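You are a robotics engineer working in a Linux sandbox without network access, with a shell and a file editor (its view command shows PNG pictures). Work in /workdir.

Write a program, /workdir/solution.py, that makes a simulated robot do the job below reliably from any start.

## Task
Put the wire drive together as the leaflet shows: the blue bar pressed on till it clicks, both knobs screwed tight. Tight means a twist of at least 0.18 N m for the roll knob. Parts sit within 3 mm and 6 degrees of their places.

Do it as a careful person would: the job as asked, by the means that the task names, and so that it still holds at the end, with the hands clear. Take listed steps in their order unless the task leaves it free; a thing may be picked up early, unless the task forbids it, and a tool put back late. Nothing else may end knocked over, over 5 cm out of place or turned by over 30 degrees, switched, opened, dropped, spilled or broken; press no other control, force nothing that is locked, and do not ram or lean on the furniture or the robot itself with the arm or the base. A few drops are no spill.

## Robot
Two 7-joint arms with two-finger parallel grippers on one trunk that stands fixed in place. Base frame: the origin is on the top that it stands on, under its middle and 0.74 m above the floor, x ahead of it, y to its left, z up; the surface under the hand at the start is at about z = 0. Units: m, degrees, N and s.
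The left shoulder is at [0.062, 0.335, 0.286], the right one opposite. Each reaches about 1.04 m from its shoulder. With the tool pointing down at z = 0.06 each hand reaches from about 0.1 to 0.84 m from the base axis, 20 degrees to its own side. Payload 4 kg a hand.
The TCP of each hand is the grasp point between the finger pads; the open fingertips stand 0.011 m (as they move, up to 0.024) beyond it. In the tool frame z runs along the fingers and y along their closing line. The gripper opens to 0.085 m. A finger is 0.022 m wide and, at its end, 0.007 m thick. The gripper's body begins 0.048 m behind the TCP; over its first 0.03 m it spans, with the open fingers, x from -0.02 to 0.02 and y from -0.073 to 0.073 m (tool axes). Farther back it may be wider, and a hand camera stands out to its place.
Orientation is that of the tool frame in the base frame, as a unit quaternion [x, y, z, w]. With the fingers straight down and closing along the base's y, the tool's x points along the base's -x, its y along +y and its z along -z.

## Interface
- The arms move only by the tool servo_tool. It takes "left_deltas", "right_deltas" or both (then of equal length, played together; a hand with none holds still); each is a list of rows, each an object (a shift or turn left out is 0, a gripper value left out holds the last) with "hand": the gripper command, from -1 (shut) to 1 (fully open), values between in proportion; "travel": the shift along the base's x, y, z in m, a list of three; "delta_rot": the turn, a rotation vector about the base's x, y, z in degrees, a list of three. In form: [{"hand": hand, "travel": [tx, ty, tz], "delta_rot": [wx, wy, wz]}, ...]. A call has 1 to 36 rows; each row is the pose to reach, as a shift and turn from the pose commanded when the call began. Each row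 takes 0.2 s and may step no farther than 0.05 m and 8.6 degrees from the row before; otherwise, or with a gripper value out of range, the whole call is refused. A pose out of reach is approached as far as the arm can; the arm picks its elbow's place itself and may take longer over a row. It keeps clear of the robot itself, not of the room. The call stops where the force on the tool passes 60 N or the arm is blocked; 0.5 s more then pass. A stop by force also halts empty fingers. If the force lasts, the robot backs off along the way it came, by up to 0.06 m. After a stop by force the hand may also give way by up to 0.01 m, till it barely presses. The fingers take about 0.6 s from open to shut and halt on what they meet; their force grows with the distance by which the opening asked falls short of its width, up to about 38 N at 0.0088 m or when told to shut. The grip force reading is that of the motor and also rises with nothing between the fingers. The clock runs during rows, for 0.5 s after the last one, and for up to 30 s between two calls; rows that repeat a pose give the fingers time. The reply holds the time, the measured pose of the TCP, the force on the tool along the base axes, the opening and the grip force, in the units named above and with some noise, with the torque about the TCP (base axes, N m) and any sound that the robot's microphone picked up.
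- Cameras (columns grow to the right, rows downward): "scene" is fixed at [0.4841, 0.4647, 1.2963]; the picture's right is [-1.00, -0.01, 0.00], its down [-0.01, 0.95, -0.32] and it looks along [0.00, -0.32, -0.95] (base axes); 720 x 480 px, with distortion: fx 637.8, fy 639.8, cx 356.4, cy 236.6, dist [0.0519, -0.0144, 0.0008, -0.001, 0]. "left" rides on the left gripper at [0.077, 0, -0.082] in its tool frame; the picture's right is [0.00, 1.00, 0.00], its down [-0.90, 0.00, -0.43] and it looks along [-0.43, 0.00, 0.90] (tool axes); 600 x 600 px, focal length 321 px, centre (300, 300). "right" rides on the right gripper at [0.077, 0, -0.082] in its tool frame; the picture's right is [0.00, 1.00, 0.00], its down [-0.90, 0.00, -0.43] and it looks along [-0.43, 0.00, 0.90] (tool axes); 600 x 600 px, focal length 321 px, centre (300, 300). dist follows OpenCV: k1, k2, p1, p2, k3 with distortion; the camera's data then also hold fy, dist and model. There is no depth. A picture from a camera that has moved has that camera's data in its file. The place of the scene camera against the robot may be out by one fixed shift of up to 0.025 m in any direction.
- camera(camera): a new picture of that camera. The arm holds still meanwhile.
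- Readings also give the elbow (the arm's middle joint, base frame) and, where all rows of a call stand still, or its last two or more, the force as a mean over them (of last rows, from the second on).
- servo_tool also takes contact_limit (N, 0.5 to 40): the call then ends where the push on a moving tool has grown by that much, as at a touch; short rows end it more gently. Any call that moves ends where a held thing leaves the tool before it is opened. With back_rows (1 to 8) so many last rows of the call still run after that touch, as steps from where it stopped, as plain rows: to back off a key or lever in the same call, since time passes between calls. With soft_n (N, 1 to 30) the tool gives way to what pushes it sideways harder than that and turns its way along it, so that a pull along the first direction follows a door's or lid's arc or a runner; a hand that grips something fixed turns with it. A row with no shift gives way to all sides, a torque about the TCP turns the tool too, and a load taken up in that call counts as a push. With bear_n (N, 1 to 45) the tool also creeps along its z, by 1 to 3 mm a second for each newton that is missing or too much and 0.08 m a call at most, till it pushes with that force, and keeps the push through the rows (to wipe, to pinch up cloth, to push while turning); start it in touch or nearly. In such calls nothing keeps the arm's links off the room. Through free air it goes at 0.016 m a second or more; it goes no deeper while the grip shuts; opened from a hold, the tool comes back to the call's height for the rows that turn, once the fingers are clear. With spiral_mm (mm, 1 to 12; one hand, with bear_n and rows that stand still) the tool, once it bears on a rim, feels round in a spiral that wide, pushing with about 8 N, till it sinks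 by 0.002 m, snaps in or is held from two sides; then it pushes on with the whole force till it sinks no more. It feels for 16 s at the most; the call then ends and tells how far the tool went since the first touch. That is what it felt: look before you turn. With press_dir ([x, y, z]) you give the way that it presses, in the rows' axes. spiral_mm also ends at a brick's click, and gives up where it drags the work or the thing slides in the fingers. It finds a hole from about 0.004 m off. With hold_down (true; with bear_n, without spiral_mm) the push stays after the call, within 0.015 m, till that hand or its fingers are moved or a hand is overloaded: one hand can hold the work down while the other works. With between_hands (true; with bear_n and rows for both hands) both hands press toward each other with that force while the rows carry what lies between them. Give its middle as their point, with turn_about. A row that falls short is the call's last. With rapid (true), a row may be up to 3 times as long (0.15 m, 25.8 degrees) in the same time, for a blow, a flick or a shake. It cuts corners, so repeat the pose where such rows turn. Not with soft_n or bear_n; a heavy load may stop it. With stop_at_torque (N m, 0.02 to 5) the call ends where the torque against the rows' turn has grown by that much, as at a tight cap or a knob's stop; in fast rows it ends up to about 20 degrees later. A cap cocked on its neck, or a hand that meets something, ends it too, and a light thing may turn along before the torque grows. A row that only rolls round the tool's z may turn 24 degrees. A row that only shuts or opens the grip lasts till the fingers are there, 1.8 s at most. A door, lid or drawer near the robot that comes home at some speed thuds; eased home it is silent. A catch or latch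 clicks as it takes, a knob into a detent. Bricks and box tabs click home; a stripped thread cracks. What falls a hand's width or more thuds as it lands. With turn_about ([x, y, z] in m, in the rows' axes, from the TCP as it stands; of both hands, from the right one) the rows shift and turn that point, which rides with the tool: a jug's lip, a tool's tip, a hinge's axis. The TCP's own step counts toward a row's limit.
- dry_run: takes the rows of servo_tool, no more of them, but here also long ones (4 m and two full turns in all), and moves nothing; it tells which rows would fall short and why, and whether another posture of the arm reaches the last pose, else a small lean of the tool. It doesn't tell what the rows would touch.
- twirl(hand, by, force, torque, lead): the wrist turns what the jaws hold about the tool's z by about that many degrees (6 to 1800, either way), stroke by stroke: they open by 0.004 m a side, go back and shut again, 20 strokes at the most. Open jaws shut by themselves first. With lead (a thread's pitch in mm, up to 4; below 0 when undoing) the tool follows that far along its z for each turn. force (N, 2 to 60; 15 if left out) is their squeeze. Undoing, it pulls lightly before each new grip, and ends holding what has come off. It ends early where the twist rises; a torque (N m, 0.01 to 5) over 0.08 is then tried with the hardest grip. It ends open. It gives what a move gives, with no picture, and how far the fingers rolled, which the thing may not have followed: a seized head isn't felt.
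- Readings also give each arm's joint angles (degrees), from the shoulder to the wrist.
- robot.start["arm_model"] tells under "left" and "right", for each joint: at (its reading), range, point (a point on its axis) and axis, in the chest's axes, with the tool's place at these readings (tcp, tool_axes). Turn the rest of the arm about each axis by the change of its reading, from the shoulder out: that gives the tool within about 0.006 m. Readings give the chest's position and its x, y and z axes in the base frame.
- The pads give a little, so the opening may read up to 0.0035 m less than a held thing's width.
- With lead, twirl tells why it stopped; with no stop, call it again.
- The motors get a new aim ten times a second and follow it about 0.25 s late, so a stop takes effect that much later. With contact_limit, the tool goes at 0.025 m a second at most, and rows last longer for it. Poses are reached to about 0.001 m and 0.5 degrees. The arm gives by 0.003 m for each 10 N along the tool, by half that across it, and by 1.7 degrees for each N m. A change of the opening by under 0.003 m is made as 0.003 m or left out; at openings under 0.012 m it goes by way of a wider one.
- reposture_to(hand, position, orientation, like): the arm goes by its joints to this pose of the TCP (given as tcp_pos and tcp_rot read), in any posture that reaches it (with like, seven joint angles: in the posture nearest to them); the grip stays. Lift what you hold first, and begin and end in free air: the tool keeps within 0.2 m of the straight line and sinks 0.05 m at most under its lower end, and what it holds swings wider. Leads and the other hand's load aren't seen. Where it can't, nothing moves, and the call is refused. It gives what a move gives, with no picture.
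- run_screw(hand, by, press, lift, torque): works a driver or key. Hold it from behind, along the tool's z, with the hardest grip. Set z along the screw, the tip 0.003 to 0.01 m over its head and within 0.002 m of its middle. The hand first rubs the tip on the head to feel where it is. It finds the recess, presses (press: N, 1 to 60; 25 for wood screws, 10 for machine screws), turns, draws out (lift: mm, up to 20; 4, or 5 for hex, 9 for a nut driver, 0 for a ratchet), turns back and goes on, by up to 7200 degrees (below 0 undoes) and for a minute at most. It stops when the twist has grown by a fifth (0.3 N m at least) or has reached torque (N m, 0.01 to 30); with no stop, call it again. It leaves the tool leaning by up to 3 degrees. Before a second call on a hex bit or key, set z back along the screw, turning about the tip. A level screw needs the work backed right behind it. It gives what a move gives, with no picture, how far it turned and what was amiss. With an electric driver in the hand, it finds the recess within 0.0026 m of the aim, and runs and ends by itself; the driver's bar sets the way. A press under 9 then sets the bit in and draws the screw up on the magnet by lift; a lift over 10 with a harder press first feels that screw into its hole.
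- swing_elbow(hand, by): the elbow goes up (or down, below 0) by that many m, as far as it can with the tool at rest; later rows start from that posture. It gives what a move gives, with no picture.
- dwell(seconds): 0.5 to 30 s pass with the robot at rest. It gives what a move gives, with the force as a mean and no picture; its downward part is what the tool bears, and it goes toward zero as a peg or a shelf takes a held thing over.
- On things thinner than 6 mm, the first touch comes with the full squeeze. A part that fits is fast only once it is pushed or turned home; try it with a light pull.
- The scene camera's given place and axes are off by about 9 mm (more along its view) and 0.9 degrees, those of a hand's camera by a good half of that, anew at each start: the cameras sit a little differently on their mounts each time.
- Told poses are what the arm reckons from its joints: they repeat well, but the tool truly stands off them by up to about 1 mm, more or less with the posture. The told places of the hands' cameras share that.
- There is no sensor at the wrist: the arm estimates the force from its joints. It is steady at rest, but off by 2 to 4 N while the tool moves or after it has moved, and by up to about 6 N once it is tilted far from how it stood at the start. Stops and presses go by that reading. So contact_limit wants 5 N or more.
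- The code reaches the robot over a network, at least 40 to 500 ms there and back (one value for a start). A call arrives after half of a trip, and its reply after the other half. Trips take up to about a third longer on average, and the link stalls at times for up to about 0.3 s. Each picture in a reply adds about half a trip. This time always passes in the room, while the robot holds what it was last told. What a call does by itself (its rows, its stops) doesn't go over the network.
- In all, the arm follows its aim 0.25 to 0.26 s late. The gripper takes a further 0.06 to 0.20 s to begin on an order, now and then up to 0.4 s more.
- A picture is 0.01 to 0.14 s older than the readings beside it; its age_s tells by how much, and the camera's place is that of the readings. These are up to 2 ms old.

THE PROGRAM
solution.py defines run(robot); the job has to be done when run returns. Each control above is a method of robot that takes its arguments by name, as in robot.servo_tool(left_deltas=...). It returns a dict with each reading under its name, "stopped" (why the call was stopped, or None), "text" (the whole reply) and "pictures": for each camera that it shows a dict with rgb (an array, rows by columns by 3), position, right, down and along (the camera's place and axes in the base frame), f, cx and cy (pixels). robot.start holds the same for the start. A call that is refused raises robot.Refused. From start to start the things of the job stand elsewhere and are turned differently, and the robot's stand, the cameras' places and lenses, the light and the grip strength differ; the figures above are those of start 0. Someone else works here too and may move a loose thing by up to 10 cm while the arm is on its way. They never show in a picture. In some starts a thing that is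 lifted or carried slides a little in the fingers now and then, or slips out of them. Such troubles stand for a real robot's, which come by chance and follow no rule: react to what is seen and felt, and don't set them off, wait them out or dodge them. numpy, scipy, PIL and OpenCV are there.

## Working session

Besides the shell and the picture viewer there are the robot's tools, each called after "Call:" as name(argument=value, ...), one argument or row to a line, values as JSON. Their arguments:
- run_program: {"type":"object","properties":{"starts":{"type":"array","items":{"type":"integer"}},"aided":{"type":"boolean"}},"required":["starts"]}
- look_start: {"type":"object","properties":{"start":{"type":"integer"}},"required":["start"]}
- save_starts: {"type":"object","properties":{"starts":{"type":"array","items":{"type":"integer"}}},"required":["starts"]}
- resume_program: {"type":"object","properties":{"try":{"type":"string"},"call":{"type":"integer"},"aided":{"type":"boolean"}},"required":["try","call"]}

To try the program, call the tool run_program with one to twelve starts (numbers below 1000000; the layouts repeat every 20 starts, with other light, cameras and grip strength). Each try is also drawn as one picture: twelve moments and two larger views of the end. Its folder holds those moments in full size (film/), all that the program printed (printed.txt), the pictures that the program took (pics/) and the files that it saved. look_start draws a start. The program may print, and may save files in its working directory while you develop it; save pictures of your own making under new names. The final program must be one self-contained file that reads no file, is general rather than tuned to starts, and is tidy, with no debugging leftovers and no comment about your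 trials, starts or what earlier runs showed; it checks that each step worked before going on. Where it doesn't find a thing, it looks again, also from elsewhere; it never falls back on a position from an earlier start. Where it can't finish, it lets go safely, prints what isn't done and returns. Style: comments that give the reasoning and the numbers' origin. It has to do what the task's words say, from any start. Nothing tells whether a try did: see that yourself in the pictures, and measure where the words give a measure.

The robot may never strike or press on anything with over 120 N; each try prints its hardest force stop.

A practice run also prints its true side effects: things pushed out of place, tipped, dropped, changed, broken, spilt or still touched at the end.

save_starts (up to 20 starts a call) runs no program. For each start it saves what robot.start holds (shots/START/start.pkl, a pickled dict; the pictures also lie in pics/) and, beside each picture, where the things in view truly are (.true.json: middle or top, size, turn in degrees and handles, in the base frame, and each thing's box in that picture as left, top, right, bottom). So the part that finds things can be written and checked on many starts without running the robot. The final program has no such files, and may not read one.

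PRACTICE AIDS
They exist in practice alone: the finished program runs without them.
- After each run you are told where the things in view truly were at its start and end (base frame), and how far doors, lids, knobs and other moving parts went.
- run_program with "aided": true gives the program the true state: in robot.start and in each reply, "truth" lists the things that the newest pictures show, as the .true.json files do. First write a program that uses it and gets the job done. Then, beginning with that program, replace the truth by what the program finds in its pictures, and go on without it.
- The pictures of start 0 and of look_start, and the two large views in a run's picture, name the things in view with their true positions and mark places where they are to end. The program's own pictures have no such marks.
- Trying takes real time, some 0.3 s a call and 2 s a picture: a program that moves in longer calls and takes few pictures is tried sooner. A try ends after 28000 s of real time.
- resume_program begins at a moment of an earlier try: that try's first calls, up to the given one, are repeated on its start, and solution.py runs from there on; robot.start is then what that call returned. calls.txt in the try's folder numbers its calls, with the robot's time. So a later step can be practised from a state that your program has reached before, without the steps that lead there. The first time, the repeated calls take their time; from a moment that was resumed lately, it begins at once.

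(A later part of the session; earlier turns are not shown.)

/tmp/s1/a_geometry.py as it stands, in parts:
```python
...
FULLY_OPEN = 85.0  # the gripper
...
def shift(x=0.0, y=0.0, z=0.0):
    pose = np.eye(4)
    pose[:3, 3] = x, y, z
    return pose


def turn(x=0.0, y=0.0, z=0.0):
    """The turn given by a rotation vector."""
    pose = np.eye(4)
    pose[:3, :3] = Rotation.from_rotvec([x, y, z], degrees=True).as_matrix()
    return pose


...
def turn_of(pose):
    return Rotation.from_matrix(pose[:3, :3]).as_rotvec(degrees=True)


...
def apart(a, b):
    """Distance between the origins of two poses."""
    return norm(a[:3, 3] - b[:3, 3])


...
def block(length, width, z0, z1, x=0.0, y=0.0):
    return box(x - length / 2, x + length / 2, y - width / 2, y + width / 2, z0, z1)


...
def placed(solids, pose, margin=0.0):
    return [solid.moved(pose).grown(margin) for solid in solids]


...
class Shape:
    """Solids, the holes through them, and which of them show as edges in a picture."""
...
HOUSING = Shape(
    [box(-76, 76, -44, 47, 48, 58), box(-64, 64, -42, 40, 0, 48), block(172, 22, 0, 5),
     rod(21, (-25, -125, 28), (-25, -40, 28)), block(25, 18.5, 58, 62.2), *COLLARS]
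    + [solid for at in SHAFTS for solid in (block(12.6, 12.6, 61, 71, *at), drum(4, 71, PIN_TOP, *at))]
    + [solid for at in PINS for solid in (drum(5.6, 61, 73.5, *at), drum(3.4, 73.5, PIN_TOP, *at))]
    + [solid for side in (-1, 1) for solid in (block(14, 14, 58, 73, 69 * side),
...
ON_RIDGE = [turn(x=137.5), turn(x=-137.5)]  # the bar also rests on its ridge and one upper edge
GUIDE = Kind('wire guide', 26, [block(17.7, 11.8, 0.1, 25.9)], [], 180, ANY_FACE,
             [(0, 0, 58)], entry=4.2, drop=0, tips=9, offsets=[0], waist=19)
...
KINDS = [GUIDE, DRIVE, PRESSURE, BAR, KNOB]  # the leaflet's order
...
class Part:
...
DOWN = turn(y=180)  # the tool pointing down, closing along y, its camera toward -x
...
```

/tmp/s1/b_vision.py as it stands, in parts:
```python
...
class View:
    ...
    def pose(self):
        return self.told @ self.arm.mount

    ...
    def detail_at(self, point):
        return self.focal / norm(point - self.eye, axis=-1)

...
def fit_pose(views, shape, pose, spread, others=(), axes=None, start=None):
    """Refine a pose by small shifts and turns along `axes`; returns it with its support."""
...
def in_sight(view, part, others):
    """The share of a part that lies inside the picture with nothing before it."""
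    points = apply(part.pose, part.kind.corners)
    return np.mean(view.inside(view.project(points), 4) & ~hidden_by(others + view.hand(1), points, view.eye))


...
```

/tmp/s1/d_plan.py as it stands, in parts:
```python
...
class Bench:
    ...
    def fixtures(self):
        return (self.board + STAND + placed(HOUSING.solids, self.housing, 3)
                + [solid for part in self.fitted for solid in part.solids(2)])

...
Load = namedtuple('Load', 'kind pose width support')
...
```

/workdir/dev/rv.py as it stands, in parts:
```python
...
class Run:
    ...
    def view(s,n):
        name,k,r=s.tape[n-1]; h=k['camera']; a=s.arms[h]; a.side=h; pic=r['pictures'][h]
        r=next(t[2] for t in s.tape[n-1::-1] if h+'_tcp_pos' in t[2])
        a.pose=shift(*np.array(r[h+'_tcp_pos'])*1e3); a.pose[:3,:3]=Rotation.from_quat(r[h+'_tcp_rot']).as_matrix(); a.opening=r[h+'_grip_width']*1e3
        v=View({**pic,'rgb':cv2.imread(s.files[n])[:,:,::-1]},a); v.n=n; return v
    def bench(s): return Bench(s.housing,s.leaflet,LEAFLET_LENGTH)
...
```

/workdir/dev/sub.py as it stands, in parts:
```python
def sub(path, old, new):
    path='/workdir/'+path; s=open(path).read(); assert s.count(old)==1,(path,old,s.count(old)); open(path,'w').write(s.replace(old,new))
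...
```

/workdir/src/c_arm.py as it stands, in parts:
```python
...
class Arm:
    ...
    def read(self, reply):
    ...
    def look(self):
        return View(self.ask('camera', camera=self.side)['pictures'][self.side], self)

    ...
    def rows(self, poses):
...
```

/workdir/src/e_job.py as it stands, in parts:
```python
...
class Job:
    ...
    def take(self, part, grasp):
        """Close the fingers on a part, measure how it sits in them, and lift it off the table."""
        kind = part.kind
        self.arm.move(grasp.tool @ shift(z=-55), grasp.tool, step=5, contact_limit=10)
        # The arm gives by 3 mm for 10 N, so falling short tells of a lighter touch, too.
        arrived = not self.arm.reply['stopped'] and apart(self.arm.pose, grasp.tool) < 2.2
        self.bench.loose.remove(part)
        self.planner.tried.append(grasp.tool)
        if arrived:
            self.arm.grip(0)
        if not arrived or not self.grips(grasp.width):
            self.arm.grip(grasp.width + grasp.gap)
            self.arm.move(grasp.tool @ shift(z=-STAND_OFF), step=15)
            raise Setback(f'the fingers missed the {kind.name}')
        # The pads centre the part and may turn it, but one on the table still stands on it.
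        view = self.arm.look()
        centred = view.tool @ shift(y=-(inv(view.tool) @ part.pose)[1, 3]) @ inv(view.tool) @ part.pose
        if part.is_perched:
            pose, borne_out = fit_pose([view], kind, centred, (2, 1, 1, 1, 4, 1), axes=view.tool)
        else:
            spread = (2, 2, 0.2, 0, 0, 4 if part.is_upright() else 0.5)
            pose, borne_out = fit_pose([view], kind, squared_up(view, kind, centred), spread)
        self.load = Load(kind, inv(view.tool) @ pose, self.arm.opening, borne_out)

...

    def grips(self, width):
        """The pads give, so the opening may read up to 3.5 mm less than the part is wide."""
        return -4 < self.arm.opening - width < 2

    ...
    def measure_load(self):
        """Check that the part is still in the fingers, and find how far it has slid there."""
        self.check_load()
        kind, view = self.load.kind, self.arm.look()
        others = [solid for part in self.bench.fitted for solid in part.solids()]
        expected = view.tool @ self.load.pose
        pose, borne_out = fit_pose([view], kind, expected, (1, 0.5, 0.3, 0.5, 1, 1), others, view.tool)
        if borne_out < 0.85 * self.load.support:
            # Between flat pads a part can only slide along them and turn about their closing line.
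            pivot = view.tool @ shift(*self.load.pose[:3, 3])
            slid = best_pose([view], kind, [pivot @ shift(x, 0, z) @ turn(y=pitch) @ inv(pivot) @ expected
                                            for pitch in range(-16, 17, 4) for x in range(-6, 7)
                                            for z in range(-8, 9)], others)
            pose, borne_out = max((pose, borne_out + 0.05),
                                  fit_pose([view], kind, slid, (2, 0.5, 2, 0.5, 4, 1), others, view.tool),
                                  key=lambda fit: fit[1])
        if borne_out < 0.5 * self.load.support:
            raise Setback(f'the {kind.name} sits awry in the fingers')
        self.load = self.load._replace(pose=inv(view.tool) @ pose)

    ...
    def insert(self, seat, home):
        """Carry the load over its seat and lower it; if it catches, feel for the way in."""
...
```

View /workdir/pics/t.png

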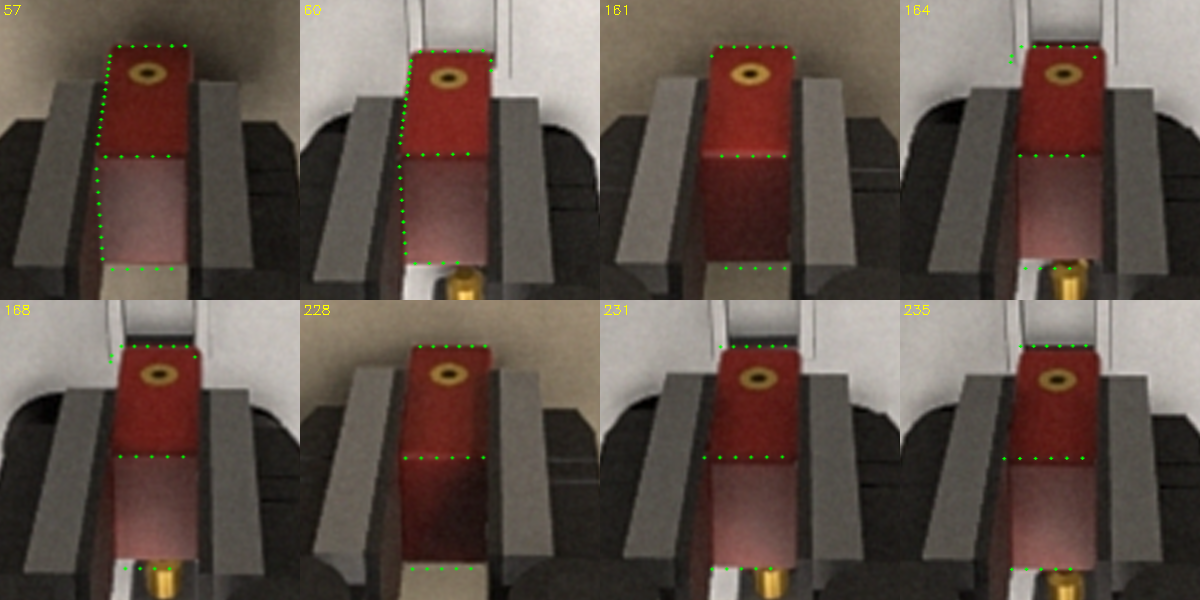

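```bash
cd /workdir; cat > dev/t_hold.py <<'EOF'
exec(open('/workdir/dev/rv.py').read())
cv2.setNumThreads(1)
K={k.name:k for k in KINDS}; out=[]
for d in sorted(glob.glob('runs/030_*')+glob.glob('runs/029_*')+glob.glob('runs/026_*')):
    r=Run(d); kind=None
    for i,l in enumerate(r.trace):
        m=re.search(r' take +<(.*?) [PT]\[.*d(\d\.\d)>.*(direct|stage)',l)
        if m: kind=K[m[1]] if m[3]=='direct' else None; phase='take'
        if 'measure_load' in l: phase='hover'
        if kind and '-> None L(' in l:
            n=int(l[:4]); f=[x for x in r.trace[i-3:i] if ' fit ' in x and int(x[:4])==n]
            if not f or n not in r.files: continue
            a=[float(x) for x in re.findall(r'-?\d+\.?\d*',l.split('L(')[1])]
            v=r.view(n); L=shift(*a[:3])@turn(*a[3:6])@inv(DOWN)
            out.append((os.path.basename(d),n,kind.name,phase,len(f),L))
pickle.dump(out,open('/tmp/hold.pkl','wb')); print(len(out))
EOF
python3 dev/t_hold.py; cat > dev/t_hold2.py <<'EOF'
exec(open('/workdir/dev/rv.py').read())
cv2.setNumThreads(1); np.set_printoptions(precision=2)
K={k.name:k for k in KINDS}; H=pickle.load(open('/tmp/hold.pkl','rb')); R={}; rows={}
for d,n,k,phase,nf,L in H:
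    if phase!='take': continue
    r=R.get(d) or R.setdefault(d,Run(d)); v=r.view(n); v.opening=85; kind=K[k]
    p,s=fit_pose([v],kind,v.tool@L,(2,2,0.2,0,0,4)); L1=inv(v.tool)@p
    q,s2=fit_pose([v],kind,p,(2,0.5,2,0.5,4,1),(),v.tool); q,s2=fit_pose([v],kind,q,(2,0.5,2,0.5,4,1),(),v.tool); L2=inv(v.tool)@q
    rows.setdefault(d,[]).append((k,L[1,3],L1[1,3],s,*(L2-L1)[[0,2],3],turn_of(L2@inv(L1))[1],s2))
for d,x in rows.items(): print(d[4:],' '.join(f'{a[0][0]}{a[1]:+.1f}/{a[2]:+.1f}' for a in x[:10]))
for k in K:
    a=np.array([x[1:] for y in rows.values() for x in y if x[0]==k]); print(k,len(a),'support',a[:,2].mean().round(2),a[:,2].min().round(2),'free dx dz pitch',a[:,3:6].mean(0),'sd',a[:,3:6].std(0),a[:,6].mean().round(2))
EOF
python3 dev/t_hold2.py
```

```text
531
start308 w+0.3/+0.5 w+0.0/-0.1 d+0.7/+0.6 d+0.6/+0.6 d+0.2/+0.2 p+0.3/+0.3 p+0.5/+0.5 k-0.2/-0.2
start309 w+0.3/+0.6 d+0.0/+0.0 d+0.4/+0.5 d+0.9/+1.0 d+0.6/+0.6 p+0.4/+0.4 p+0.5/+0.4 p+0.5/+0.5 k+1.0/+1.0 r+0.4/+0.4
start310 w-0.3/-0.1 w-0.5/-0.9 d-0.9/-0.9 d-0.6/-0.6 p-0.8/-0.8 p-0.5/-0.5
start311 w+0.0/+0.2 d-0.4/-0.5 d-0.8/-0.8 p-0.1/-0.0 p-0.6/-0.5 p-0.8/-0.7 k-0.2/-0.3 r+0.5/+0.6 r-0.9/-0.9
start312 w+0.0/+0.1 d+0.9/+0.9 d+0.4/+0.4 p-1.2/-1.2 p+0.1/+0.1 k+0.8/+0.8 r-0.6/-0.6 r-0.5/-0.4
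start313 w+0.0/-0.0 w-0.0/+0.2 d-0.7/-0.8 d-0.0/-0.0 d-0.2/-0.2 d+0.5/+0.6 d+0.4/+0.4 p-0.9/-0.8 p-0.4/-0.4 k-0.2/-0.2
start314 w+0.0/+0.6 d-0.7/-0.7 d-0.1/-0.1 p-0.4/-0.4 p-0.6/-0.5 k-0.9/-0.9 r+0.5/+0.5 r+0.3/+0.3
start315 w+0.7/+1.0 d+0.3/+0.3 d+0.8/+0.8 p-0.4/-0.4 p+0.5/+0.4 k-0.2/-0.3 r+0.5/+0.5 r+0.8/+0.7
start316 w-0.5/-0.7 d+0.8/+0.8 d+0.5/+0.5 p+0.3/+0.3 p+0.6/+0.6 k+0.1/+0.1 r+0.6/+0.6 r+0.6/+0.6
start317 w+0.0/-0.3 d+0.0/-0.0 d+0.0/-0.0 d+0.2/+0.2 p-0.1/+0.0 p+0.3/+0.3 p+0.4/+0.4 p+0.1/+0.0 p-0.2/-0.2 k-0.5/-0.5
start318 w+0.0/+0.2 d-1.1/-1.2 d-0.4/-0.4
start319 w-0.7/-0.8 w-0.8/-0.8 w+0.0/-0.3 w-0.7/-1.0 d-0.7/-0.8 d-0.5/-0.5 d+0.2/+0.2 d-0.6/-0.7 p-0.2/-0.2 p-0.7/-0.6
start403 w+1.3/+1.3 w-1.0/-0.4 d+0.9/+0.9 d-0.3/-0.3 d+0.1/+0.2 d+0.1/+0.1 d+0.6/+0.6 p-0.8/-0.7 p-0.3/-1.4 p-1.3/-1.1
start404 w+0.2/-0.0 w+0.0/-0.3 w+0.0/-0.5 d-0.2/-0.2 d+0.4/+0.5 d-0.3/-0.3 d-0.0/-0.0 p-0.2/-0.2 p+0.1/+0.1 p-0.1/-0.1
start405 w+0.0/+0.2 w+0.0/+0.0 d+0.3/+0.3 d+0.5/+0.4 d+0.4/+0.4
start406 w-0.8/-0.9 w+0.9/+0.7 d+0.1/+0.1 d+0.1/+0.1 d-0.6/-0.7 d+0.4/+0.4 d+0.0/+0.4 d+0.5/+0.6 p+0.8/+0.8 p-0.5/-0.5
start407 w+0.0/+0.3 w+0.5/+0.3 d+0.6/+0.6 d+0.4/+0.4 d+0.7/+0.9 d+0.6/+0.6 p+0.3/+0.3 p+0.4/+0.4 p-0.5/-0.4 p-0.1/-0.1
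start408 w-0.5/+0.0 w+0.0/-0.1 d-0.2/-0.3 d+0.2/+0.2 d-0.3/-0.4 d-0.1/-0.1 p-0.5/-0.5 p-0.3/-0.3 p-0.6/-0.6 p-0.3/-0.4
start500 w+0.0/+0.7 d+0.1/+0.1 d+0.7/+0.7 p-0.3/-0.3 p+1.0/+0.9 k+0.3/+0.3 k-0.9/-0.9 r+1.1/+1.0 r+0.9/+0.9 r+0.3/+0.3
start501 w+0.0/+0.4 d-0.7/-0.8 d+0.0/-0.0 p-0.9/-0.8 p-0.6/-0.5 k+0.2/+0.2 r-0.6/-0.7 r-0.7/-0.7
start503 w+0.0/+0.7 w+0.1/+0.6 d-0.2/-0.2 d+0.7/+0.7 p+0.3/+0.2 p+0.8/+0.7 k+0.7/+0.8 r+1.0/+1.0 r-0.0/+0.0
start504 w+0.0/+0.7 d+0.3/+0.3 d+0.5/+0.6 p-0.4/-0.4 p+0.4/+0.4 k+0.3/+0.3 r-0.3/-0.3 r-0.8/-0.8
start505 w+0.0/+0.4 d-0.1/-0.1 d+0.2/+0.2 p+0.2/+0.2 p-0.3/-0.3 k+0.1/+0.0 r+0.3/+0.3 r+0.5/+0.4
start506 w+0.0/-0.4 d+1.1/+1.1 d+0.5/+0.4 p+0.1/+0.2 p+0.4/+0.4 k-0.2/-0.2 r+0.7/+0.7 r+0.2/+0.2
start507 w+1.1/+1.5 w-0.7/-1.1 w+0.0/+0.5 d-0.6/-0.6 d+0.5/+0.6 d+0.7/+0.8 d-0.1/-0.1 p+0.9/+0.9 p-0.1/-0.1 k+0.5/+0.5
start508 w+0.0/+0.3 d+0.2/+0.2 d+0.5/+0.6 d+0.2/+0.3 d-0.3/-0.4 p+0.7/+0.7 p+0.6/+0.5 k-0.6/-0.6 r+1.1/+1.1 r+0.8/+0.8
start509 w-0.1/-0.6 d+0.7/+0.8 d-0.3/-0.4 p-1.0/-1.0 p-0.6/-0.6 k-0.3/-0.3 r-0.5/-0.5 r-0.6/-0.6
start510 w-1.6/-1.6 w+0.2/+0.0 d+0.4/+0.4 d+0.5/+0.5 p+0.4/+0.4 p+0.5/+0.5 k-0.6/-0.7 r-0.7/-0.7 r+0.6/+0.6
start511 w+0.5/+0.2 d-0.0/-0.0 d+0.2/+0.2 p+0.5/+0.5 p-0.5/-0.5 p+0.5/+0.5 p-0.2/-0.1 k+0.3/+0.3 r-0.1/-0.1 r+0.5/+0.5
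wire guide 46 support 0.7 0.55 free dx dz pitch [-1.65  2.53  1.3 ] sd [1.26 1.83 1.04] 0.88
drive roll 85 support 0.91 0.12 free dx dz pitch [ 0.65 -0.9   0.32] sd [0.22 0.28 0.57] 0.9
pressure roll 73 support 0.8 0.05 free dx dz pitch [-0.45  0.49  0.09] sd [0.51 0.57 1.17] 0.82
keeper bar 32 support 0.89 0.8 free dx dz pitch [ 0.02 -0.03 -0.02] sd [0.26 0.33 0.27] 0.89
roll knob 61 support 0.81 0.48 free dx dz pitch [-0.27  0.37  0.02] sd [0.21 0.26 0.22] 0.82
```

```bash
cd /workdir; cat > dev/t_hold3.py <<'EOF'
exec(open('/workdir/dev/rv.py').read())
cv2.setNumThreads(1); np.set_printoptions(precision=2)
H=[h for h in pickle.load(open('/tmp/hold.pkl','rb')) if h[2]=='wire guide' and h[3]=='take']; R={}; V=[]
for d,n,k,phase,nf,L in H:
    r=R.get(d) or R.setdefault(d,Run(d)); v=r.view(n); v.opening=85; V.append((v,L))
for l,w,z0,z1 in [(17.7,11.8,.1,25.9),(17.4,11.8,.3,25.7),(17.1,11.8,.3,25.7),(17.1,11.6,.45,25.55),(17.4,11.6,.45,25.55),(16.8,11.6,.6,25.4),(17.4,11.8,0.1,25.2),(17.7,11.8,0.6,25.4)]:
    kind=Shape([block(l,w,z0-13,z1-13)]); a=[]
    for v,L in V:
        p,s=fit_pose([v],kind,v.tool@L,(2,2,0.2,0,0,4)); L1=inv(v.tool)@p
        q,s2=fit_pose([v],kind,p,(2,0.5,2,0.5,4,1),(),v.tool); q,s2=fit_pose([v],kind,q,(2,0.5,2,0.5,4,1),(),v.tool); L2=inv(v.tool)@q
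        a.append((s,*(L2-L1)[[0,2],3],turn_of(L2@inv(L1))[1],s2,L1[0,3]-L[0,3]))
    a=np.array(a); print(l,w,z0,z1,'support',a[:,0].mean().round(2),'free dx dz pitch',a[:,1:4].mean(0),'sd',a[:,1:4].std(0),a[:,4].mean().round(2),'x moved',a[:,5].mean().round(2),flush=True)
EOF
python3 dev/t_hold3.py
```

```text
17.7 11.8 0.1 25.9 support 0.7 free dx dz pitch [-1.65  2.53  1.31] sd [1.26 1.83 1.04] 0.88 x moved -0.04
17.4 11.8 0.3 25.7 support 0.74 free dx dz pitch [-1.07  1.38  1.46] sd [0.97 1.32 0.98] 0.85 x moved 0.23
17.1 11.8 0.3 25.7 support 0.75 free dx dz pitch [-0.56  0.78  1.25] sd [0.67 0.86 0.91] 0.82 x moved 0.23
17.1 11.6 0.45 25.55 support 0.8 free dx dz pitch [-0.36  0.57  1.64] sd [0.6  0.73 0.79] 0.87 x moved 0.18
17.4 11.6 0.45 25.55 support 0.81 free dx dz pitch [-0.98  1.26  1.9 ] sd [0.64 0.8  0.83] 0.88 x moved 0.24
16.8 11.6 0.6 25.4 support 0.78 free dx dz pitch [ 0.46 -0.25  1.52] sd [1.15 1.36 1.32] 0.84 x moved -0.06
17.4 11.8 0.1 25.2 support 0.76 free dx dz pitch [-0.76  0.96  1.94] sd [0.77 0.95 0.87] 0.83 x moved -0.02
17.7 11.8 0.6 25.4 support 0.73 free dx dz pitch [-0.99  1.24  2.03] sd [1.04 1.38 1.28] 0.84 x moved 0.22
```

```bash
cd /workdir; cat > dev/t_hold4.py <<'EOF'
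exec(open('/workdir/dev/rv.py').read())
cv2.setNumThreads(1); np.set_printoptions(precision=2)
S=[s for s in pickle.load(open('/workdir/dev/set.pkl','rb')) if s[0][:3]>='022']; R={}; V=[]
for d,n,now,ever in S:
    for k,p in now:
        if k=='wire guide':
            r=R.get(d) or R.setdefault(d,Run(d)); v=r.view(n)
            if v.detail_at(p[:3,3])>1.2 and v.opening>16 and in_sight(v,Part(GUIDE,p),r.bench().fixtures())>0.9: V.append((v,p))
V=V[:90]
F=[]
for d in sorted(glob.glob('runs/030_*')):
    r=Run(d)
    for l in r.trace:
        if ' fit ' in l and re.search(r' 7[01]\.\d ',l.split(']')[0]) and apart(shift(*[float(x) for x in l.split('[')[1].split(']')[0].split()][:3]),r.housing@GUIDE.seats[0])<2:
            n=int(l[:4]); F.append(([r.view(k) for k in sorted(k for k in r.files if k<=n)[-3:]],r.housing)); break
print(len(V),len(F))
for l,w,z0,z1 in [(17.7,11.8,.1,25.9),(17.4,11.6,.45,25.55),(17.2,11.6,.4,25.6),(17.1,11.6,.45,25.55)]:
    kind=Shape([block(l,w,z0-13,z1-13)]); a=np.array([fit_pose([v],kind,p,(2,2,0,0,0,6))[1] for v,p in V])
    b=np.array([(lambda f:(f[0][2,3]-71,f[1]))(fit_pose(vs,kind,H@GUIDE.seats[0],(0.7,0.7,3,2,2,3),placed(HOUSING.solids,H,-0.5))) for vs,H in F])
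    print(l,w,z0,z1,'table',np.percentile(a,[2,10,50]),'seated dz, support',b.mean(0),b.min(0),b.max(0),flush=True)
EOF
python3 dev/t_hold4.py
```

```text
90 11
17.7 11.8 0.1 25.9 table [0.76 0.84 0.95] seated dz, support [-0.45  0.9 ] [-0.9   0.83] [-0.24  0.96]
17.4 11.6 0.45 25.55 table [0.88 0.93 0.98] seated dz, support [0.01 0.9 ] [-0.39  0.85] [0.28 0.96]
17.2 11.6 0.4 25.6 table [0.89 0.93 0.99] seated dz, support [-0.    0.87] [-0.37  0.78] [0.35 0.96]
17.1 11.6 0.45 25.55 table [0.87 0.92 0.98] seated dz, support [0.06 0.86] [-0.32  0.76] [0.46 0.96]
```

```bash
cd /workdir; python3 - <<'EOF'
import sys; sys.path.insert(0,'/workdir/dev')
from sub import *
sub('src/a_geometry.py','block(17.7, 11.8, 0.1, 25.9)','block(17.2, 11.6, 0.45, 25.55)')
sub('src/e_job.py','''        view = self.arm.look()
        centred =''','''        view = self.load_view()
        centred =''')
sub('src/e_job.py','''        kind, view = self.load.kind, self.arm.look()
''','''        kind, view = self.load.kind, self.load_view()
''')
sub('src/e_job.py','''    def grips(self, width):''','''    def load_view(self):
        """A picture of what is held. The camera looks between the fingers, so they count as out of the way."""
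        view = self.arm.look()
        view.opening = FULLY_OPEN
        return view

    def grips(self, width):''')
EOF
./build.sh ""; cat > dev/t_hold5.py <<'EOF'
exec(open('/workdir/dev/rv.py').read())
cv2.setNumThreads(1); np.set_printoptions(precision=1)
K={k.name:k for k in KINDS}; H=pickle.load(open('/tmp/hold.pkl','rb')); R={}; st={}
class J(Job):
    def __init__(s): pass
    def check_load(s): pass
    def load_view(s): s.v.opening=85; return s.v
j=J(); j.bench=type('B',(),{'fitted':[]})
for d,n,k,phase,nf,L in H:
    r=R.get(d) or R.setdefault(d,Run(d)); v=r.view(n); v.opening=85; kind=K[k]
    if phase=='take':
        c=L.copy(); c[1,3]=0
        p,s=fit_pose([v],kind,v.tool@c,(2,2,0.2,0,0,4)); j.load=Load(kind,inv(v.tool)@p,0,s); continue
    j.v=v; old=j.load
    try: j.measure_load()
    except Setback as e: print(d,n,e); continue
    dd=(j.load.pose-old.pose)[:3,3]; st.setdefault(k,[]).append(dd)
    if norm(dd[[0,2]])>1.6 or norm((j.load.pose-L)[:3,3])>1.0: print(d,n,k,f's{old.support:.2f}','moved',dd,turn_of(j.load.pose@inv(old.pose)),'vs old code',(j.load.pose-L)[:3,3])
for k,a in st.items(): print(k,len(a),np.median(a,0).round(2).tolist(),np.median(np.abs(a),0).round(2).tolist())
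EOF
python3 dev/t_hold5.py
```

```text
2204 solution.py
026_start309 44 wire guide s0.94 moved [-0.3  0.3 -0. ] [0.  0.3 0.4] vs old code [-0.5  0.9  0. ]
026_start309 116 drive roll s0.97 moved [0.2 0.2 4.4] [-0.1 -0.4  0. ] vs old code [-0.1 -0.   0.2]
026_start310 79 drive roll s0.96 moved [ 3.5  0.7 -5.4] [-0.   3.6  0.1] vs old code [ 4.3 -0.8 -5.4]
026_start311 132 drive roll s0.97 moved [-0.7  1.   3.9] [-0.1 -0.6 -0.2] vs old code [-0.1 -0.   0.1]
026_start313 216 pressure roll s0.82 moved [-0.2  0.9  2.6] [ 0.  -0.5  0. ] vs old code [-0.2 -0.   0.3]
026_start313 338 roll knob s0.84 moved [-1.1  0.4  3.2] [ 0.1 -0.1 -0. ] vs old code [-0.4 -0.1  0.5]
026_start315 58 wire guide s0.90 moved [0.3 0.2 0.1] [-0.2  1.   0. ] vs old code [-0.8 -0.6  0. ]
026_start315 280 roll knob s0.80 moved [ 1.1 -0.2  4.7] [-0.1 -0.   0. ] vs old code [-0.1  0.   0.2]
026_start319 143 wire guide s0.79 moved [ 0.4 -0.3  7. ] [ -0.1 -16.4   0.3] vs old code [1.9 0.  2.3]
026_start319 147 wire guide s0.79 moved [ 1.1 -0.3  0.1] [-0.   0.4  0.1] vs old code [2.6 0.2 2.3]
029_start406 341 drive roll s0.96 moved [ 2.  -0.7 -0.1] [0.  0.3 0.2] vs old code [ 0.2  0.  -0.2]
029_start406 483 pressure roll s0.87 moved [ 0.6 -0.6  1.3] [ 0.1 -1.   0. ] vs old code [-0.7 -0.   1.2]
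030_start500 75 wire guide s0.90 moved [-0.5  0.3  0. ] [-0.2  0.1  1.2] vs old code [0.7 0.8 0.2]
030_start500 197 pressure roll s0.79 moved [ 0.9 -0.7  1.1] [ 0.  -1.3  0. ] vs old code [-0.4 -0.2  0.9]
030_start500 308 roll knob s0.84 moved [ 5.5 -0.4 -3.7] [-0.3  3.2  0.1] vs old code [-0.1 -0.1  0.2]
030_start500 312 roll knob s0.84 moved [-4.  -0.6  4.2] [ 0.1 -3.2 -0. ] vs old code [-1.1 -0.   0.8]
030_start500 374 roll knob s0.84 moved [-3.4 -0.4  1.7] [ 0.1  3.3 -0. ] vs old code [-0.3 -0.   0.4]
030_start501 75 wire guide s0.87 moved [ 4.  -0.  -6.7] [ 0.4 -0.5 -0.3] vs old code [ 4.3  1.  -6.6]
030_start503 60 wire guide s0.63 moved [-1.5  0.4 -0. ] [-0.1  1.2 -0.4] vs old code [-1.1  0.2  0.2]
030_start503 64 wire guide s0.63 moved [-0.1  0.1  0.1] [-0.1  0.2 -0.4] vs old code [ 3.   0.2 -3.8]
030_start507 60 wire guide s0.69 moved [-1.   0.2 -0. ] [-0.1 -0.   0.1] vs old code [ 0.  -0.7 -5.8]
030_start507 231 wire guide s0.76 moved [-0.5  1.2 -0. ] [ 0.   0.5 -0.2] vs old code [ 0.3  1.8 -0.1]
030_start507 235 wire guide s0.76 moved [-0.3 -0.1 -0.1] [0.  0.8 0. ] vs old code [-0.4  1.7 -0.1]
030_start507 259 drive roll s0.94 moved [-0.4  0.6  4.8] [-0.2 -1.3  0.4] vs old code [-0.7 -0.   0.9]
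030_start508 80 wire guide s0.79 moved [ 6.1 -0.2 -2.3] [ -0.1 -10.5  -0.4] vs old code [  7.9  -0.2 -10.6]
030_start510 56 wire guide s0.68 moved [ 0.2 -0.1 -0. ] [ 0.2  0.  -1.5] vs old code [-6.1  0.6  0.6]
030_start511 60 wire guide s0.79 moved [ 1.6 -0.8  7. ] [  0.1 -16.3   1.4] vs old code [ 1.3 -0.8  7. ]
wire guide 41 [-0.06, -0.03, 0.01] [0.33, 0.16, 0.05]
drive roll 61 [0.25, 0.03, -0.22] [0.39, 0.38, 0.24]
pressure roll 56 [-0.08, 0.08, 0.07] [0.6, 0.43, 0.08]
keeper bar 27 [-0.02, 0.22, -0.07] [0.51, 0.36, 0.12]
roll knob 49 [-0.21, 0.0, 0.13] [0.39, 0.42, 0.14]
```

```bash
cd /workdir; ls; wc -l src/*.py; cat build.sh; cat src/a_geometry.py
```

```text
build.sh
dev
pics
runs
shots
solution.py
src
start0
   389 src/a_geometry.py
   608 src/b_vision.py
   152 src/c_arm.py
   392 src/d_plan.py
   511 src/e_job.py
  2052 total
#!/bin/bash
# build.sh final | build.sh [flag=value,...]
cd /workdir
if [ "$1" = final ]; then cat src/[a-z]_*.py > solution.py
else (cat src/[a-z]_*.py; sed "s/DEVFLAGS/$1/" dev/tail.py) > solution.py; fi
python3 -c "import ast;ast.parse(open('solution.py').read())" && wc -l solution.py
"""Put the wire drive together as its leaflet shows.

Both hand cameras survey the table for the leaflet and the drive's housing. The hand on the
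leaflet's open side then does the work and the other one is parked. Its camera is calibrated
on the housing, and every part is measured on the table, again in the fingers, and once more
in its place. Parts that lie too far out, too close to something, or on their side are first
stood on a free spot.

Lengths are in mm and angles in degrees; only the calls to the robot use metres. A pose is a
4 x 4 matrix. Sizes of things and of the hand were measured in hand-camera pictures.
"""
import contextlib
import functools
import itertools
import re
from collections import Counter, namedtuple

import cv2
import numpy as np
from numpy.linalg import inv, norm
from scipy.optimize import least_squares
from scipy.spatial.transform import Rotation

UP = np.array([0.0, 0.0, 1.0])
FULLY_OPEN = 85.0  # the gripper


class Setback(Exception):
    """One attempt failed; the step may be tried again."""


class Unfinished(Exception):
    """The job cannot be finished."""


# ---------------------------------------------------------------------------- geometry

def shift(x=0.0, y=0.0, z=0.0):
    pose = np.eye(4)
    pose[:3, 3] = x, y, z
    return pose


def turn(x=0.0, y=0.0, z=0.0):
    """The turn given by a rotation vector."""
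    pose = np.eye(4)
    pose[:3, :3] = Rotation.from_rotvec([x, y, z], degrees=True).as_matrix()
    return pose


def nudge(values):
    return shift(*values[:3]) @ turn(*values[3:6])


def turn_of(pose):
    return Rotation.from_matrix(pose[:3, :3]).as_rotvec(degrees=True)


def yaw_of(pose):
    return np.degrees(np.arctan2(pose[1, 0], pose[0, 0]))


def apply(pose, points):
    return points @ pose[:3, :3].T + pose[:3, 3]


def unit(vector):
    return vector / np.maximum(norm(vector, axis=-1, keepdims=True), 1e-9)


def angle_between(a, b):
    return np.degrees(np.arctan2(norm(np.cross(a, b)), a @ b))


def apart(a, b):
    """Distance between the origins of two poses."""
    return norm(a[:3, 3] - b[:3, 3])


def circle(count):
    angles = np.linspace(0, 2 * np.pi, count, endpoint=False)
    return np.c_[np.cos(angles), np.sin(angles), np.zeros(count)]


class Solid:
    """A box, or a drum round its own z axis."""

    def __init__(self, pose, half, is_round=False):
        self.pose, self.half, self.is_round = pose, np.array(half, float), is_round

    def moved(self, pose):
        return Solid(pose @ self.pose, self.half, self.is_round)

    def grown(self, margin):
        return Solid(self.pose, self.half + margin, self.is_round)

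    def local(self, points):
        return (points - self.pose[:3, 3]) @ self.pose[:3, :3]

    def distance(self, points):
        """Distance of points from the surface, negative inside."""
        local = self.local(points)
        over = np.abs(local) - self.half
        if self.is_round:
            over = np.c_[np.hypot(local[:, 0], local[:, 1]) - self.half[0], over[:, 2]]
        return norm(np.maximum(over, 0), axis=1) + np.minimum(over.max(1), 0)

    def hides(self, points, eye):
        """Which lines of sight from the eye to the points pass through the solid."""
        start = self.local(eye)
        way = self.local(points) - start + 1e-9
        low, high = (-self.half - start) / way, (self.half - start) / way
        enter, leave = np.minimum(low, high), np.maximum(low, high)
        if self.is_round:
            square = (way[:, :2] ** 2).sum(1)
            middle = -(way[:, :2] @ start[:2]) / square
            outside = (start[:2] @ start[:2] - self.half[0] ** 2) / square
            chord = np.sqrt(np.maximum(middle ** 2 - outside, 0))
            enter[:, :2], leave[:, :2] = (middle - chord)[:, None], (middle + chord)[:, None]
        enter, leave = enter.max(1), leave.min(1)
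        return (enter < leave) & (enter < 1) & (leave > 0)

    def corners(self):
        if self.is_round:
            signs = np.vstack([circle(24) + UP, circle(24) - UP])
        else:
            signs = np.array(list(itertools.product((-1, 1), repeat=3)))
        return apply(self.pose, signs * self.half)

    def skin(self, step):
        """Points on the surface, no more than about `step` apart."""
        ticks = [np.linspace(-1, 1, int(np.ceil(2 * half / step)) + 1) for half in self.half]
        grid = np.stack(np.meshgrid(*ticks), -1).reshape(-1, 3)
        grid = grid[np.abs(grid).max(1) == 1]
        if self.is_round:
            grid[:, :2] = unit(grid[:, :2]) * np.abs(grid[:, :2]).max(1, keepdims=True)
        return apply(self.pose, grid * self.half)

    def rims(self):
        """Points along the edges, the edges' directions and the two faces' normals (own axes)."""
        if self.is_round:
            out = np.tile(circle(int(3 * self.half[0]) + 8), (2, 1))
            ends = np.repeat([UP, -UP], len(out) // 2, axis=0)
            return (out + ends) * self.half, np.cross(UP, out), out, ends
        rows = []
        for axis, one, two in itertools.product(range(3), (-1, 1), (-1, 1)):
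            along, first, second = np.roll(np.eye(3), -axis, axis=0) * [[1], [one], [two]]
            for share in np.linspace(-0.8, 0.8, int(min(self.half[axis], 20)) + 1):
                rows.append([(share * along + first + second) * self.half, along, first, second])
        return np.array(rows).transpose(1, 0, 2)

    def edges(self, eye, creases):
        """Points and directions of the outline, and of the creases between two seen faces."""
        eye = self.local(eye)
        points, along, first, second = self.rims()
        sight = unit(eye - points)
        one, two = (first * sight).sum(1), (second * sight).sum(1)
        # A face seen nearly edge-on puts its crease too close to the outline to tell apart.
        shown = (one * two < 0) | (creases & (np.minimum(one, two) > 0.2))
        points, along = points[shown], along[shown]
        if self.is_round and np.hypot(*eye[:2]) > 2 * self.half[0] and self.half[2] > 3:
            share = self.half[0] / np.hypot(*eye[:2])
            toward = unit(eye * [1, 1, 0])
            for side, level in itertools.product((-1, 1), (-0.6, 0, 0.6)):
                out = share * toward + side * np.sqrt(1 - share ** 2) * np.cross(UP, toward)
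                points = np.vstack([points, (out + level * UP) * self.half])
                along = np.vstack([along, UP])
        return apply(self.pose, points), along @ self.pose[:3, :3].T

    def mouths(self):
        """Points and directions of the two rims, for a solid that stands for a hole."""
        points, along, _, _ = self.rims()
        level = along[:, 2] == 0
        return apply(self.pose, points[level]), along[level] @ self.pose[:3, :3].T


def box(x0, x1, y0, y1, z0, z1):
    low, high = np.minimum([x0, y0, z0], [x1, y1, z1]), np.maximum([x0, y0, z0], [x1, y1, z1])
    return Solid(shift(*(low + high) / 2), (high - low) / 2)


def block(length, width, z0, z1, x=0.0, y=0.0):
    return box(x - length / 2, x + length / 2, y - width / 2, y + width / 2, z0, z1)


def drum(radius, z0, z1, x=0.0, y=0.0):
    return Solid(shift(x, y, (z0 + z1) / 2), (radius, radius, (z1 - z0) / 2), True)


def rod(radius, start, end):
    way = np.subtract(end, start)
    axis = unit(np.cross(UP, way)) * angle_between(UP, way)
    pose = shift(*np.add(start, end) / 2) @ turn(*axis)
    return Solid(pose, (radius, radius, norm(way) / 2), True)


def placed(solids, pose, margin=0.0):
    return [solid.moved(pose).grown(margin) for solid in solids]


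def room_from(solids, points):
    return functools.reduce(np.minimum, (solid.distance(points) for solid in solids))


def hidden_by(solids, points, eye):
    hidden = np.zeros(len(points), bool)
    for solid in solids:
        hidden |= solid.hides(points, eye)
    return hidden


# ---------------------------------------------------------------------------- the things

class Shape:
    """Solids, the holes through them, and which of them show as edges in a picture."""

    def __init__(self, solids, holes=(), traced=None):
        self.solids, self.holes, self.traced = solids, holes, traced

    def edges(self, eye):
        pieces = [solid.edges(eye, creases=not self.traced) for solid in self.traced or self.solids]
        pieces += [hole.mouths() for hole in self.holes]
        points, along = (np.vstack(column) for column in zip(*pieces))
        shown = ~hidden_by([solid.grown(-0.3) for solid in self.solids], points, eye)
        return points[shown], along[shown]


# The housing's frame: origin on the table under the guide's socket, x along the wire, y away
# from the motor. Its place is measured on the four black collars and the socket's mouth.
SHAFTS, PINS = [(34, 19.1), (-34, 19.1)], [(34, -15.5), (-34, -15.5)]
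PIN_TOP = 80.5
COLLARS = ([drum(11.9, 58, 61, *at) for at in SHAFTS] + [drum(8.9, 58, 61, *at) for at in PINS])
HOUSING = Shape(
    [box(-76, 76, -44, 47, 48, 58), box(-64, 64, -42, 40, 0, 48), block(172, 22, 0, 5),
     rod(21, (-25, -125, 28), (-25, -40, 28)), block(25, 18.5, 58, 62.2), *COLLARS]
    + [solid for at in SHAFTS for solid in (block(12.6, 12.6, 61, 71, *at), drum(4, 71, PIN_TOP, *at))]
    + [solid for at in PINS for solid in (drum(5.6, 61, 73.5, *at), drum(3.4, 73.5, PIN_TOP, *at))]
    + [solid for side in (-1, 1) for solid in (block(14, 14, 58, 73, 69 * side),
                                               rod(3, (52 * side, 0, 67), (85 * side, 0, 67)))],
    holes=[block(19.2, 13.1, 58, 62.2)], traced=COLLARS)

# The leaflet is an A3 board, 265 high, that leans back by 30 degrees on a foot. Its frame:
# origin in the middle of the board's lower edge, x along that edge, y to the back.
LEAFLET_LENGTH, LEAFLET_LEAN = 420, 30


def leaflet_solids(pose, length):
    """Board and foot, grown by the 8 mm to which their place is known."""
    return placed([box(-length / 2, length / 2, 0, 6, 0, 306).moved(turn(x=-LEAFLET_LEAN)),
                   box(-length / 2, length / 2, 0, 195, 0, 4)], pose, 8)


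# The board's face, and the frame that is printed 8 mm inside its edge.
BOARD = Shape(placed([block(LEAFLET_LENGTH - 2 * inset, 0.1, inset, 306 - inset) for inset in (0, 8)],
                     turn(x=-LEAFLET_LEAN)))

# The robot's own post with its clamp and pole, and the feet of the arms.
STAND = [drum(52, 0, 72), box(-75, 66, -33, 33, 70, 97), drum(45, 97, 400, -55),
         drum(50, 0, 300, 60, 335), drum(50, 0, 300, 60, -335)]


# A line along which the pads can close squarely, a part's width there, and where each pad can touch it.
Pinch = namedtuple('Pinch', 'line width faces')


class Kind(Shape):
    """A kind of part. Its frame has its origin in the middle of the part, z up.

    The solids and holes are given from its underside, and as pictures show them: chamfers
    set their edges in a little. `period` is the turn after which it looks and fits the same,
    0 if it is round. `topples` are the other ways in which it can lie. Of its `seats` on the
    housing it first meets something `entry` higher up, and drops by itself to `drop` above.
    To put it there the fingertips hold it `tips` above its underside, at one of the `offsets`
    from its middle; to right it, the pads close on a point `waist` above its underside.
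    """

    def __init__(self, name, height, solids, holes, period, topples, seats, entry, drop,
                 tips, offsets, waist):
        centred = shift(z=-height / 2)
        super().__init__(placed(solids, centred), placed(holes, centred))
        self.name, self.height, self.period = name, height, period
        self.seats = [shift(x, y, z + height / 2) for x, y, z in seats]
        self.entry, self.drop = entry, drop
        self.tips, self.offsets, self.waist = tips - height / 2, offsets, waist - height / 2
        self.is_round = solids[0].is_round
        self.is_roll = self.is_round and len(solids) == 1  # the same either way up
        self.skin = np.vstack([solid.skin(4) for solid in self.solids])
        # Points 3.5 mm under the surface, which surely show the part's colour and lie in nothing else.
        core = np.vstack([solid.grown(-3.5).skin(12) for solid in self.solids if solid.half.min() > 3.5])
        self.core = core[np.min([np.ones(len(core))] + [hole.distance(core) for hole in self.holes], 0) > 0]
        self.corners = np.vstack([solid.corners() for solid in self.solids])
        self.corners[:, 2] *= height / np.ptp(self.corners[:, 2])
        self.rests = [self.resting(pose) for pose in [np.eye(4), *topples]]
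        # How it may be let go. A roll falls flat from a slant of 40 degrees; it would stay on its rim from 70.
        slants = [self.resting(turn(y=tilt)) for tilt in (20, 40, 140, 160, 180) if self.is_roll]
        self.lyings = np.array([rest @ turn(z=spin) for rest in self.rests + slants
                                for spin in range(0, 360, 10 if self.is_round and abs(rest[2, 2]) < 0.99 else 360)])
        lines = np.vstack([circle(36 if self.is_round else 4), UP, -UP])
        skin = np.vstack([solid.skin(1) for solid in self.solids])
        self.pinches = [Pinch(line, np.ptp(self.corners @ line),
                              [skin[along > along.max() - 0.1] for along in (skin @ line, skin @ -line)])
                        for line in lines if np.ptp(self.corners @ line) < FULLY_OPEN]

    def resting(self, pose):
        """The same pose, raised or lowered till the part touches the table."""
        return shift(z=-apply(pose, self.corners)[:, 2].min()) @ pose

    def standing_at(self, point):
        return Part(self, shift(*point[:2]) @ self.rests[0])

    def quarter_turns(self, pose):
        """How often the hand must turn the part about a level closing line to right it.

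        The bar is too long to be pinched by its ends, so from its side it goes on end first.
        """
        if pose[2, 2] > 0.9 or self.is_roll and abs(pose[2, 2]) > 0.7:
            return 0
        return 2 if pose[2, 2] < -0.9 or self is BAR and abs(pose[2, 1]) > 0.9 else 1

    def settled(self, pose):
        """How the part comes to lie when it is let go on the table in this pose."""
        falls_flat = self.is_roll and pose[2, 2] < 0.99 and not self.quarter_turns(pose)
        return shift(*pose[:2, 3]) @ self.rests[0] if falls_flat else pose


ANY_FACE = [turn(x=90), turn(x=-90), turn(y=90), turn(y=-90), turn(x=180)]
ON_RIDGE = [turn(x=137.5), turn(x=-137.5)]  # the bar also rests on its ridge and one upper edge
GUIDE = Kind('wire guide', 26, [block(17.2, 11.6, 0.45, 25.55)], [], 180, ANY_FACE,
             [(0, 0, 58)], entry=4.2, drop=0, tips=9, offsets=[0], waist=19)
DRIVE = Kind('drive roll', 12, [drum(18, 0.1, 11.9)], [block(13.9, 13.9, 0.1, 11.9)], 90, [turn(y=90)],
             [(*at, 61) for at in SHAFTS], entry=10, drop=0, tips=3.5, offsets=[0, -4, 4], waist=19)
PRESSURE = Kind('pressure roll', 12, [drum(15, 0.45, 11.55)], [drum(6.2, 0.45, 11.55)], 0, [turn(y=90)],
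                [(*at, 61) for at in PINS], entry=12.5, drop=0, tips=3.5, offsets=[0, -5, 5], waist=19)
BAR = Kind('keeper bar', 15.5, [block(92, 15.9, 0.3, 12.7), block(43.3, 7.9, 12.7, 15.1)],
           [drum(4, 0.3, 12.7, x) for x in (-34, 34)], 180, ANY_FACE + ON_RIDGE,
           [(0, -15.5, 74)], entry=6.5, drop=2.5, tips=3, offsets=[0, -22, 22], waist=19)
KNOB = Kind('roll knob', 31, [drum(11.3, 0.5, 3.3), drum(7.7, 3.3, 16.9), drum(13.5, 16.9, 30.5)], [], 0,
            [turn(y=86), turn(y=-86), turn(y=180)],
            [(*at, 73) for at in SHAFTS], entry=7.5, drop=7.5, tips=19, offsets=[0], waist=24)
KINDS = [GUIDE, DRIVE, PRESSURE, BAR, KNOB]  # the leaflet's order
BUSH = np.array([9.0, 0.0, -4.0])  # the brass bush on the guide's narrow faces, nearer its underside


class Part:
    def __init__(self, kind, pose, trust=0.0, is_perched=False):
        self.kind, self.pose = kind, pose
        self.trust = trust  # up to 1.5 for one close picture that shows all its edges
        self.is_perched = is_perched  # on or against something, rather than flat on the table

    def solids(self, margin=0.0):
        return placed(self.kind.solids, self.pose, margin)

    def is_upright(self):
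        return self.pose[2, 2] > 0.95

    def overlaps(self, other):
        """Whether the two lie so much in one place that they must be one thing."""
        points = apply(other.pose, other.kind.skin)
        return apart(self.pose, other.pose) < 12 or min(solid.distance(points).min() for solid in self.solids()) < -3


# ---------------------------------------------------------------------------- the hand

DOWN = turn(y=180)  # the tool pointing down, closing along y, its camera toward -x
PAD_HALF_WIDTH = 11.0
CAMERA = np.array([77.0, 0.0, -82.0])


def fingertip(opening):
    """How far the fingertips stand beyond the TCP; they swing on links 57 mm long."""
    return min(np.sqrt(57.1 ** 2 - (opening / 2 - 4.9) ** 2) - 32, 24.0)


def finger_solids(opening, tip=None):
    """Pads, their backings, inner links, heels and outer links, in the tool's frame."""
    tip, half, solids = tip or fingertip(opening), opening / 2, []
    heel = np.array([0, half + 25.7, tip - 51])
    knee = np.array([0, 60, heel[2] - np.sqrt(47.7 ** 2 - (60 - heel[1]) ** 2)])
    for side in (-1, 1):
        solids += [box(-x, x, side * half, side * (half + thick), tip - back, tip - front)
                   for x, thick, back, front in ((PAD_HALF_WIDTH, 7.5, 38, 0), (7.5, 14.5, 46, 6.5),
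                                                 (19.5, 15, 80, 39), (14, 33, 58, 44))]
        solids.append(rod(9, heel * [1, side, 1], knee * [1, side, 1]))
    return solids


# The links' cranks, the body, its front, the box on its back, the camera, and the wrist's plate.
PALM = [block(24, 134, -100, -62), drum(44, -310, -95), block(40, 80, -100, -48),
        box(-58, -30, -19, 19, -123, -82), box(40, 101, -17, 17, -140, -80), box(0, 86, -46, 46, -176, -139)]
```

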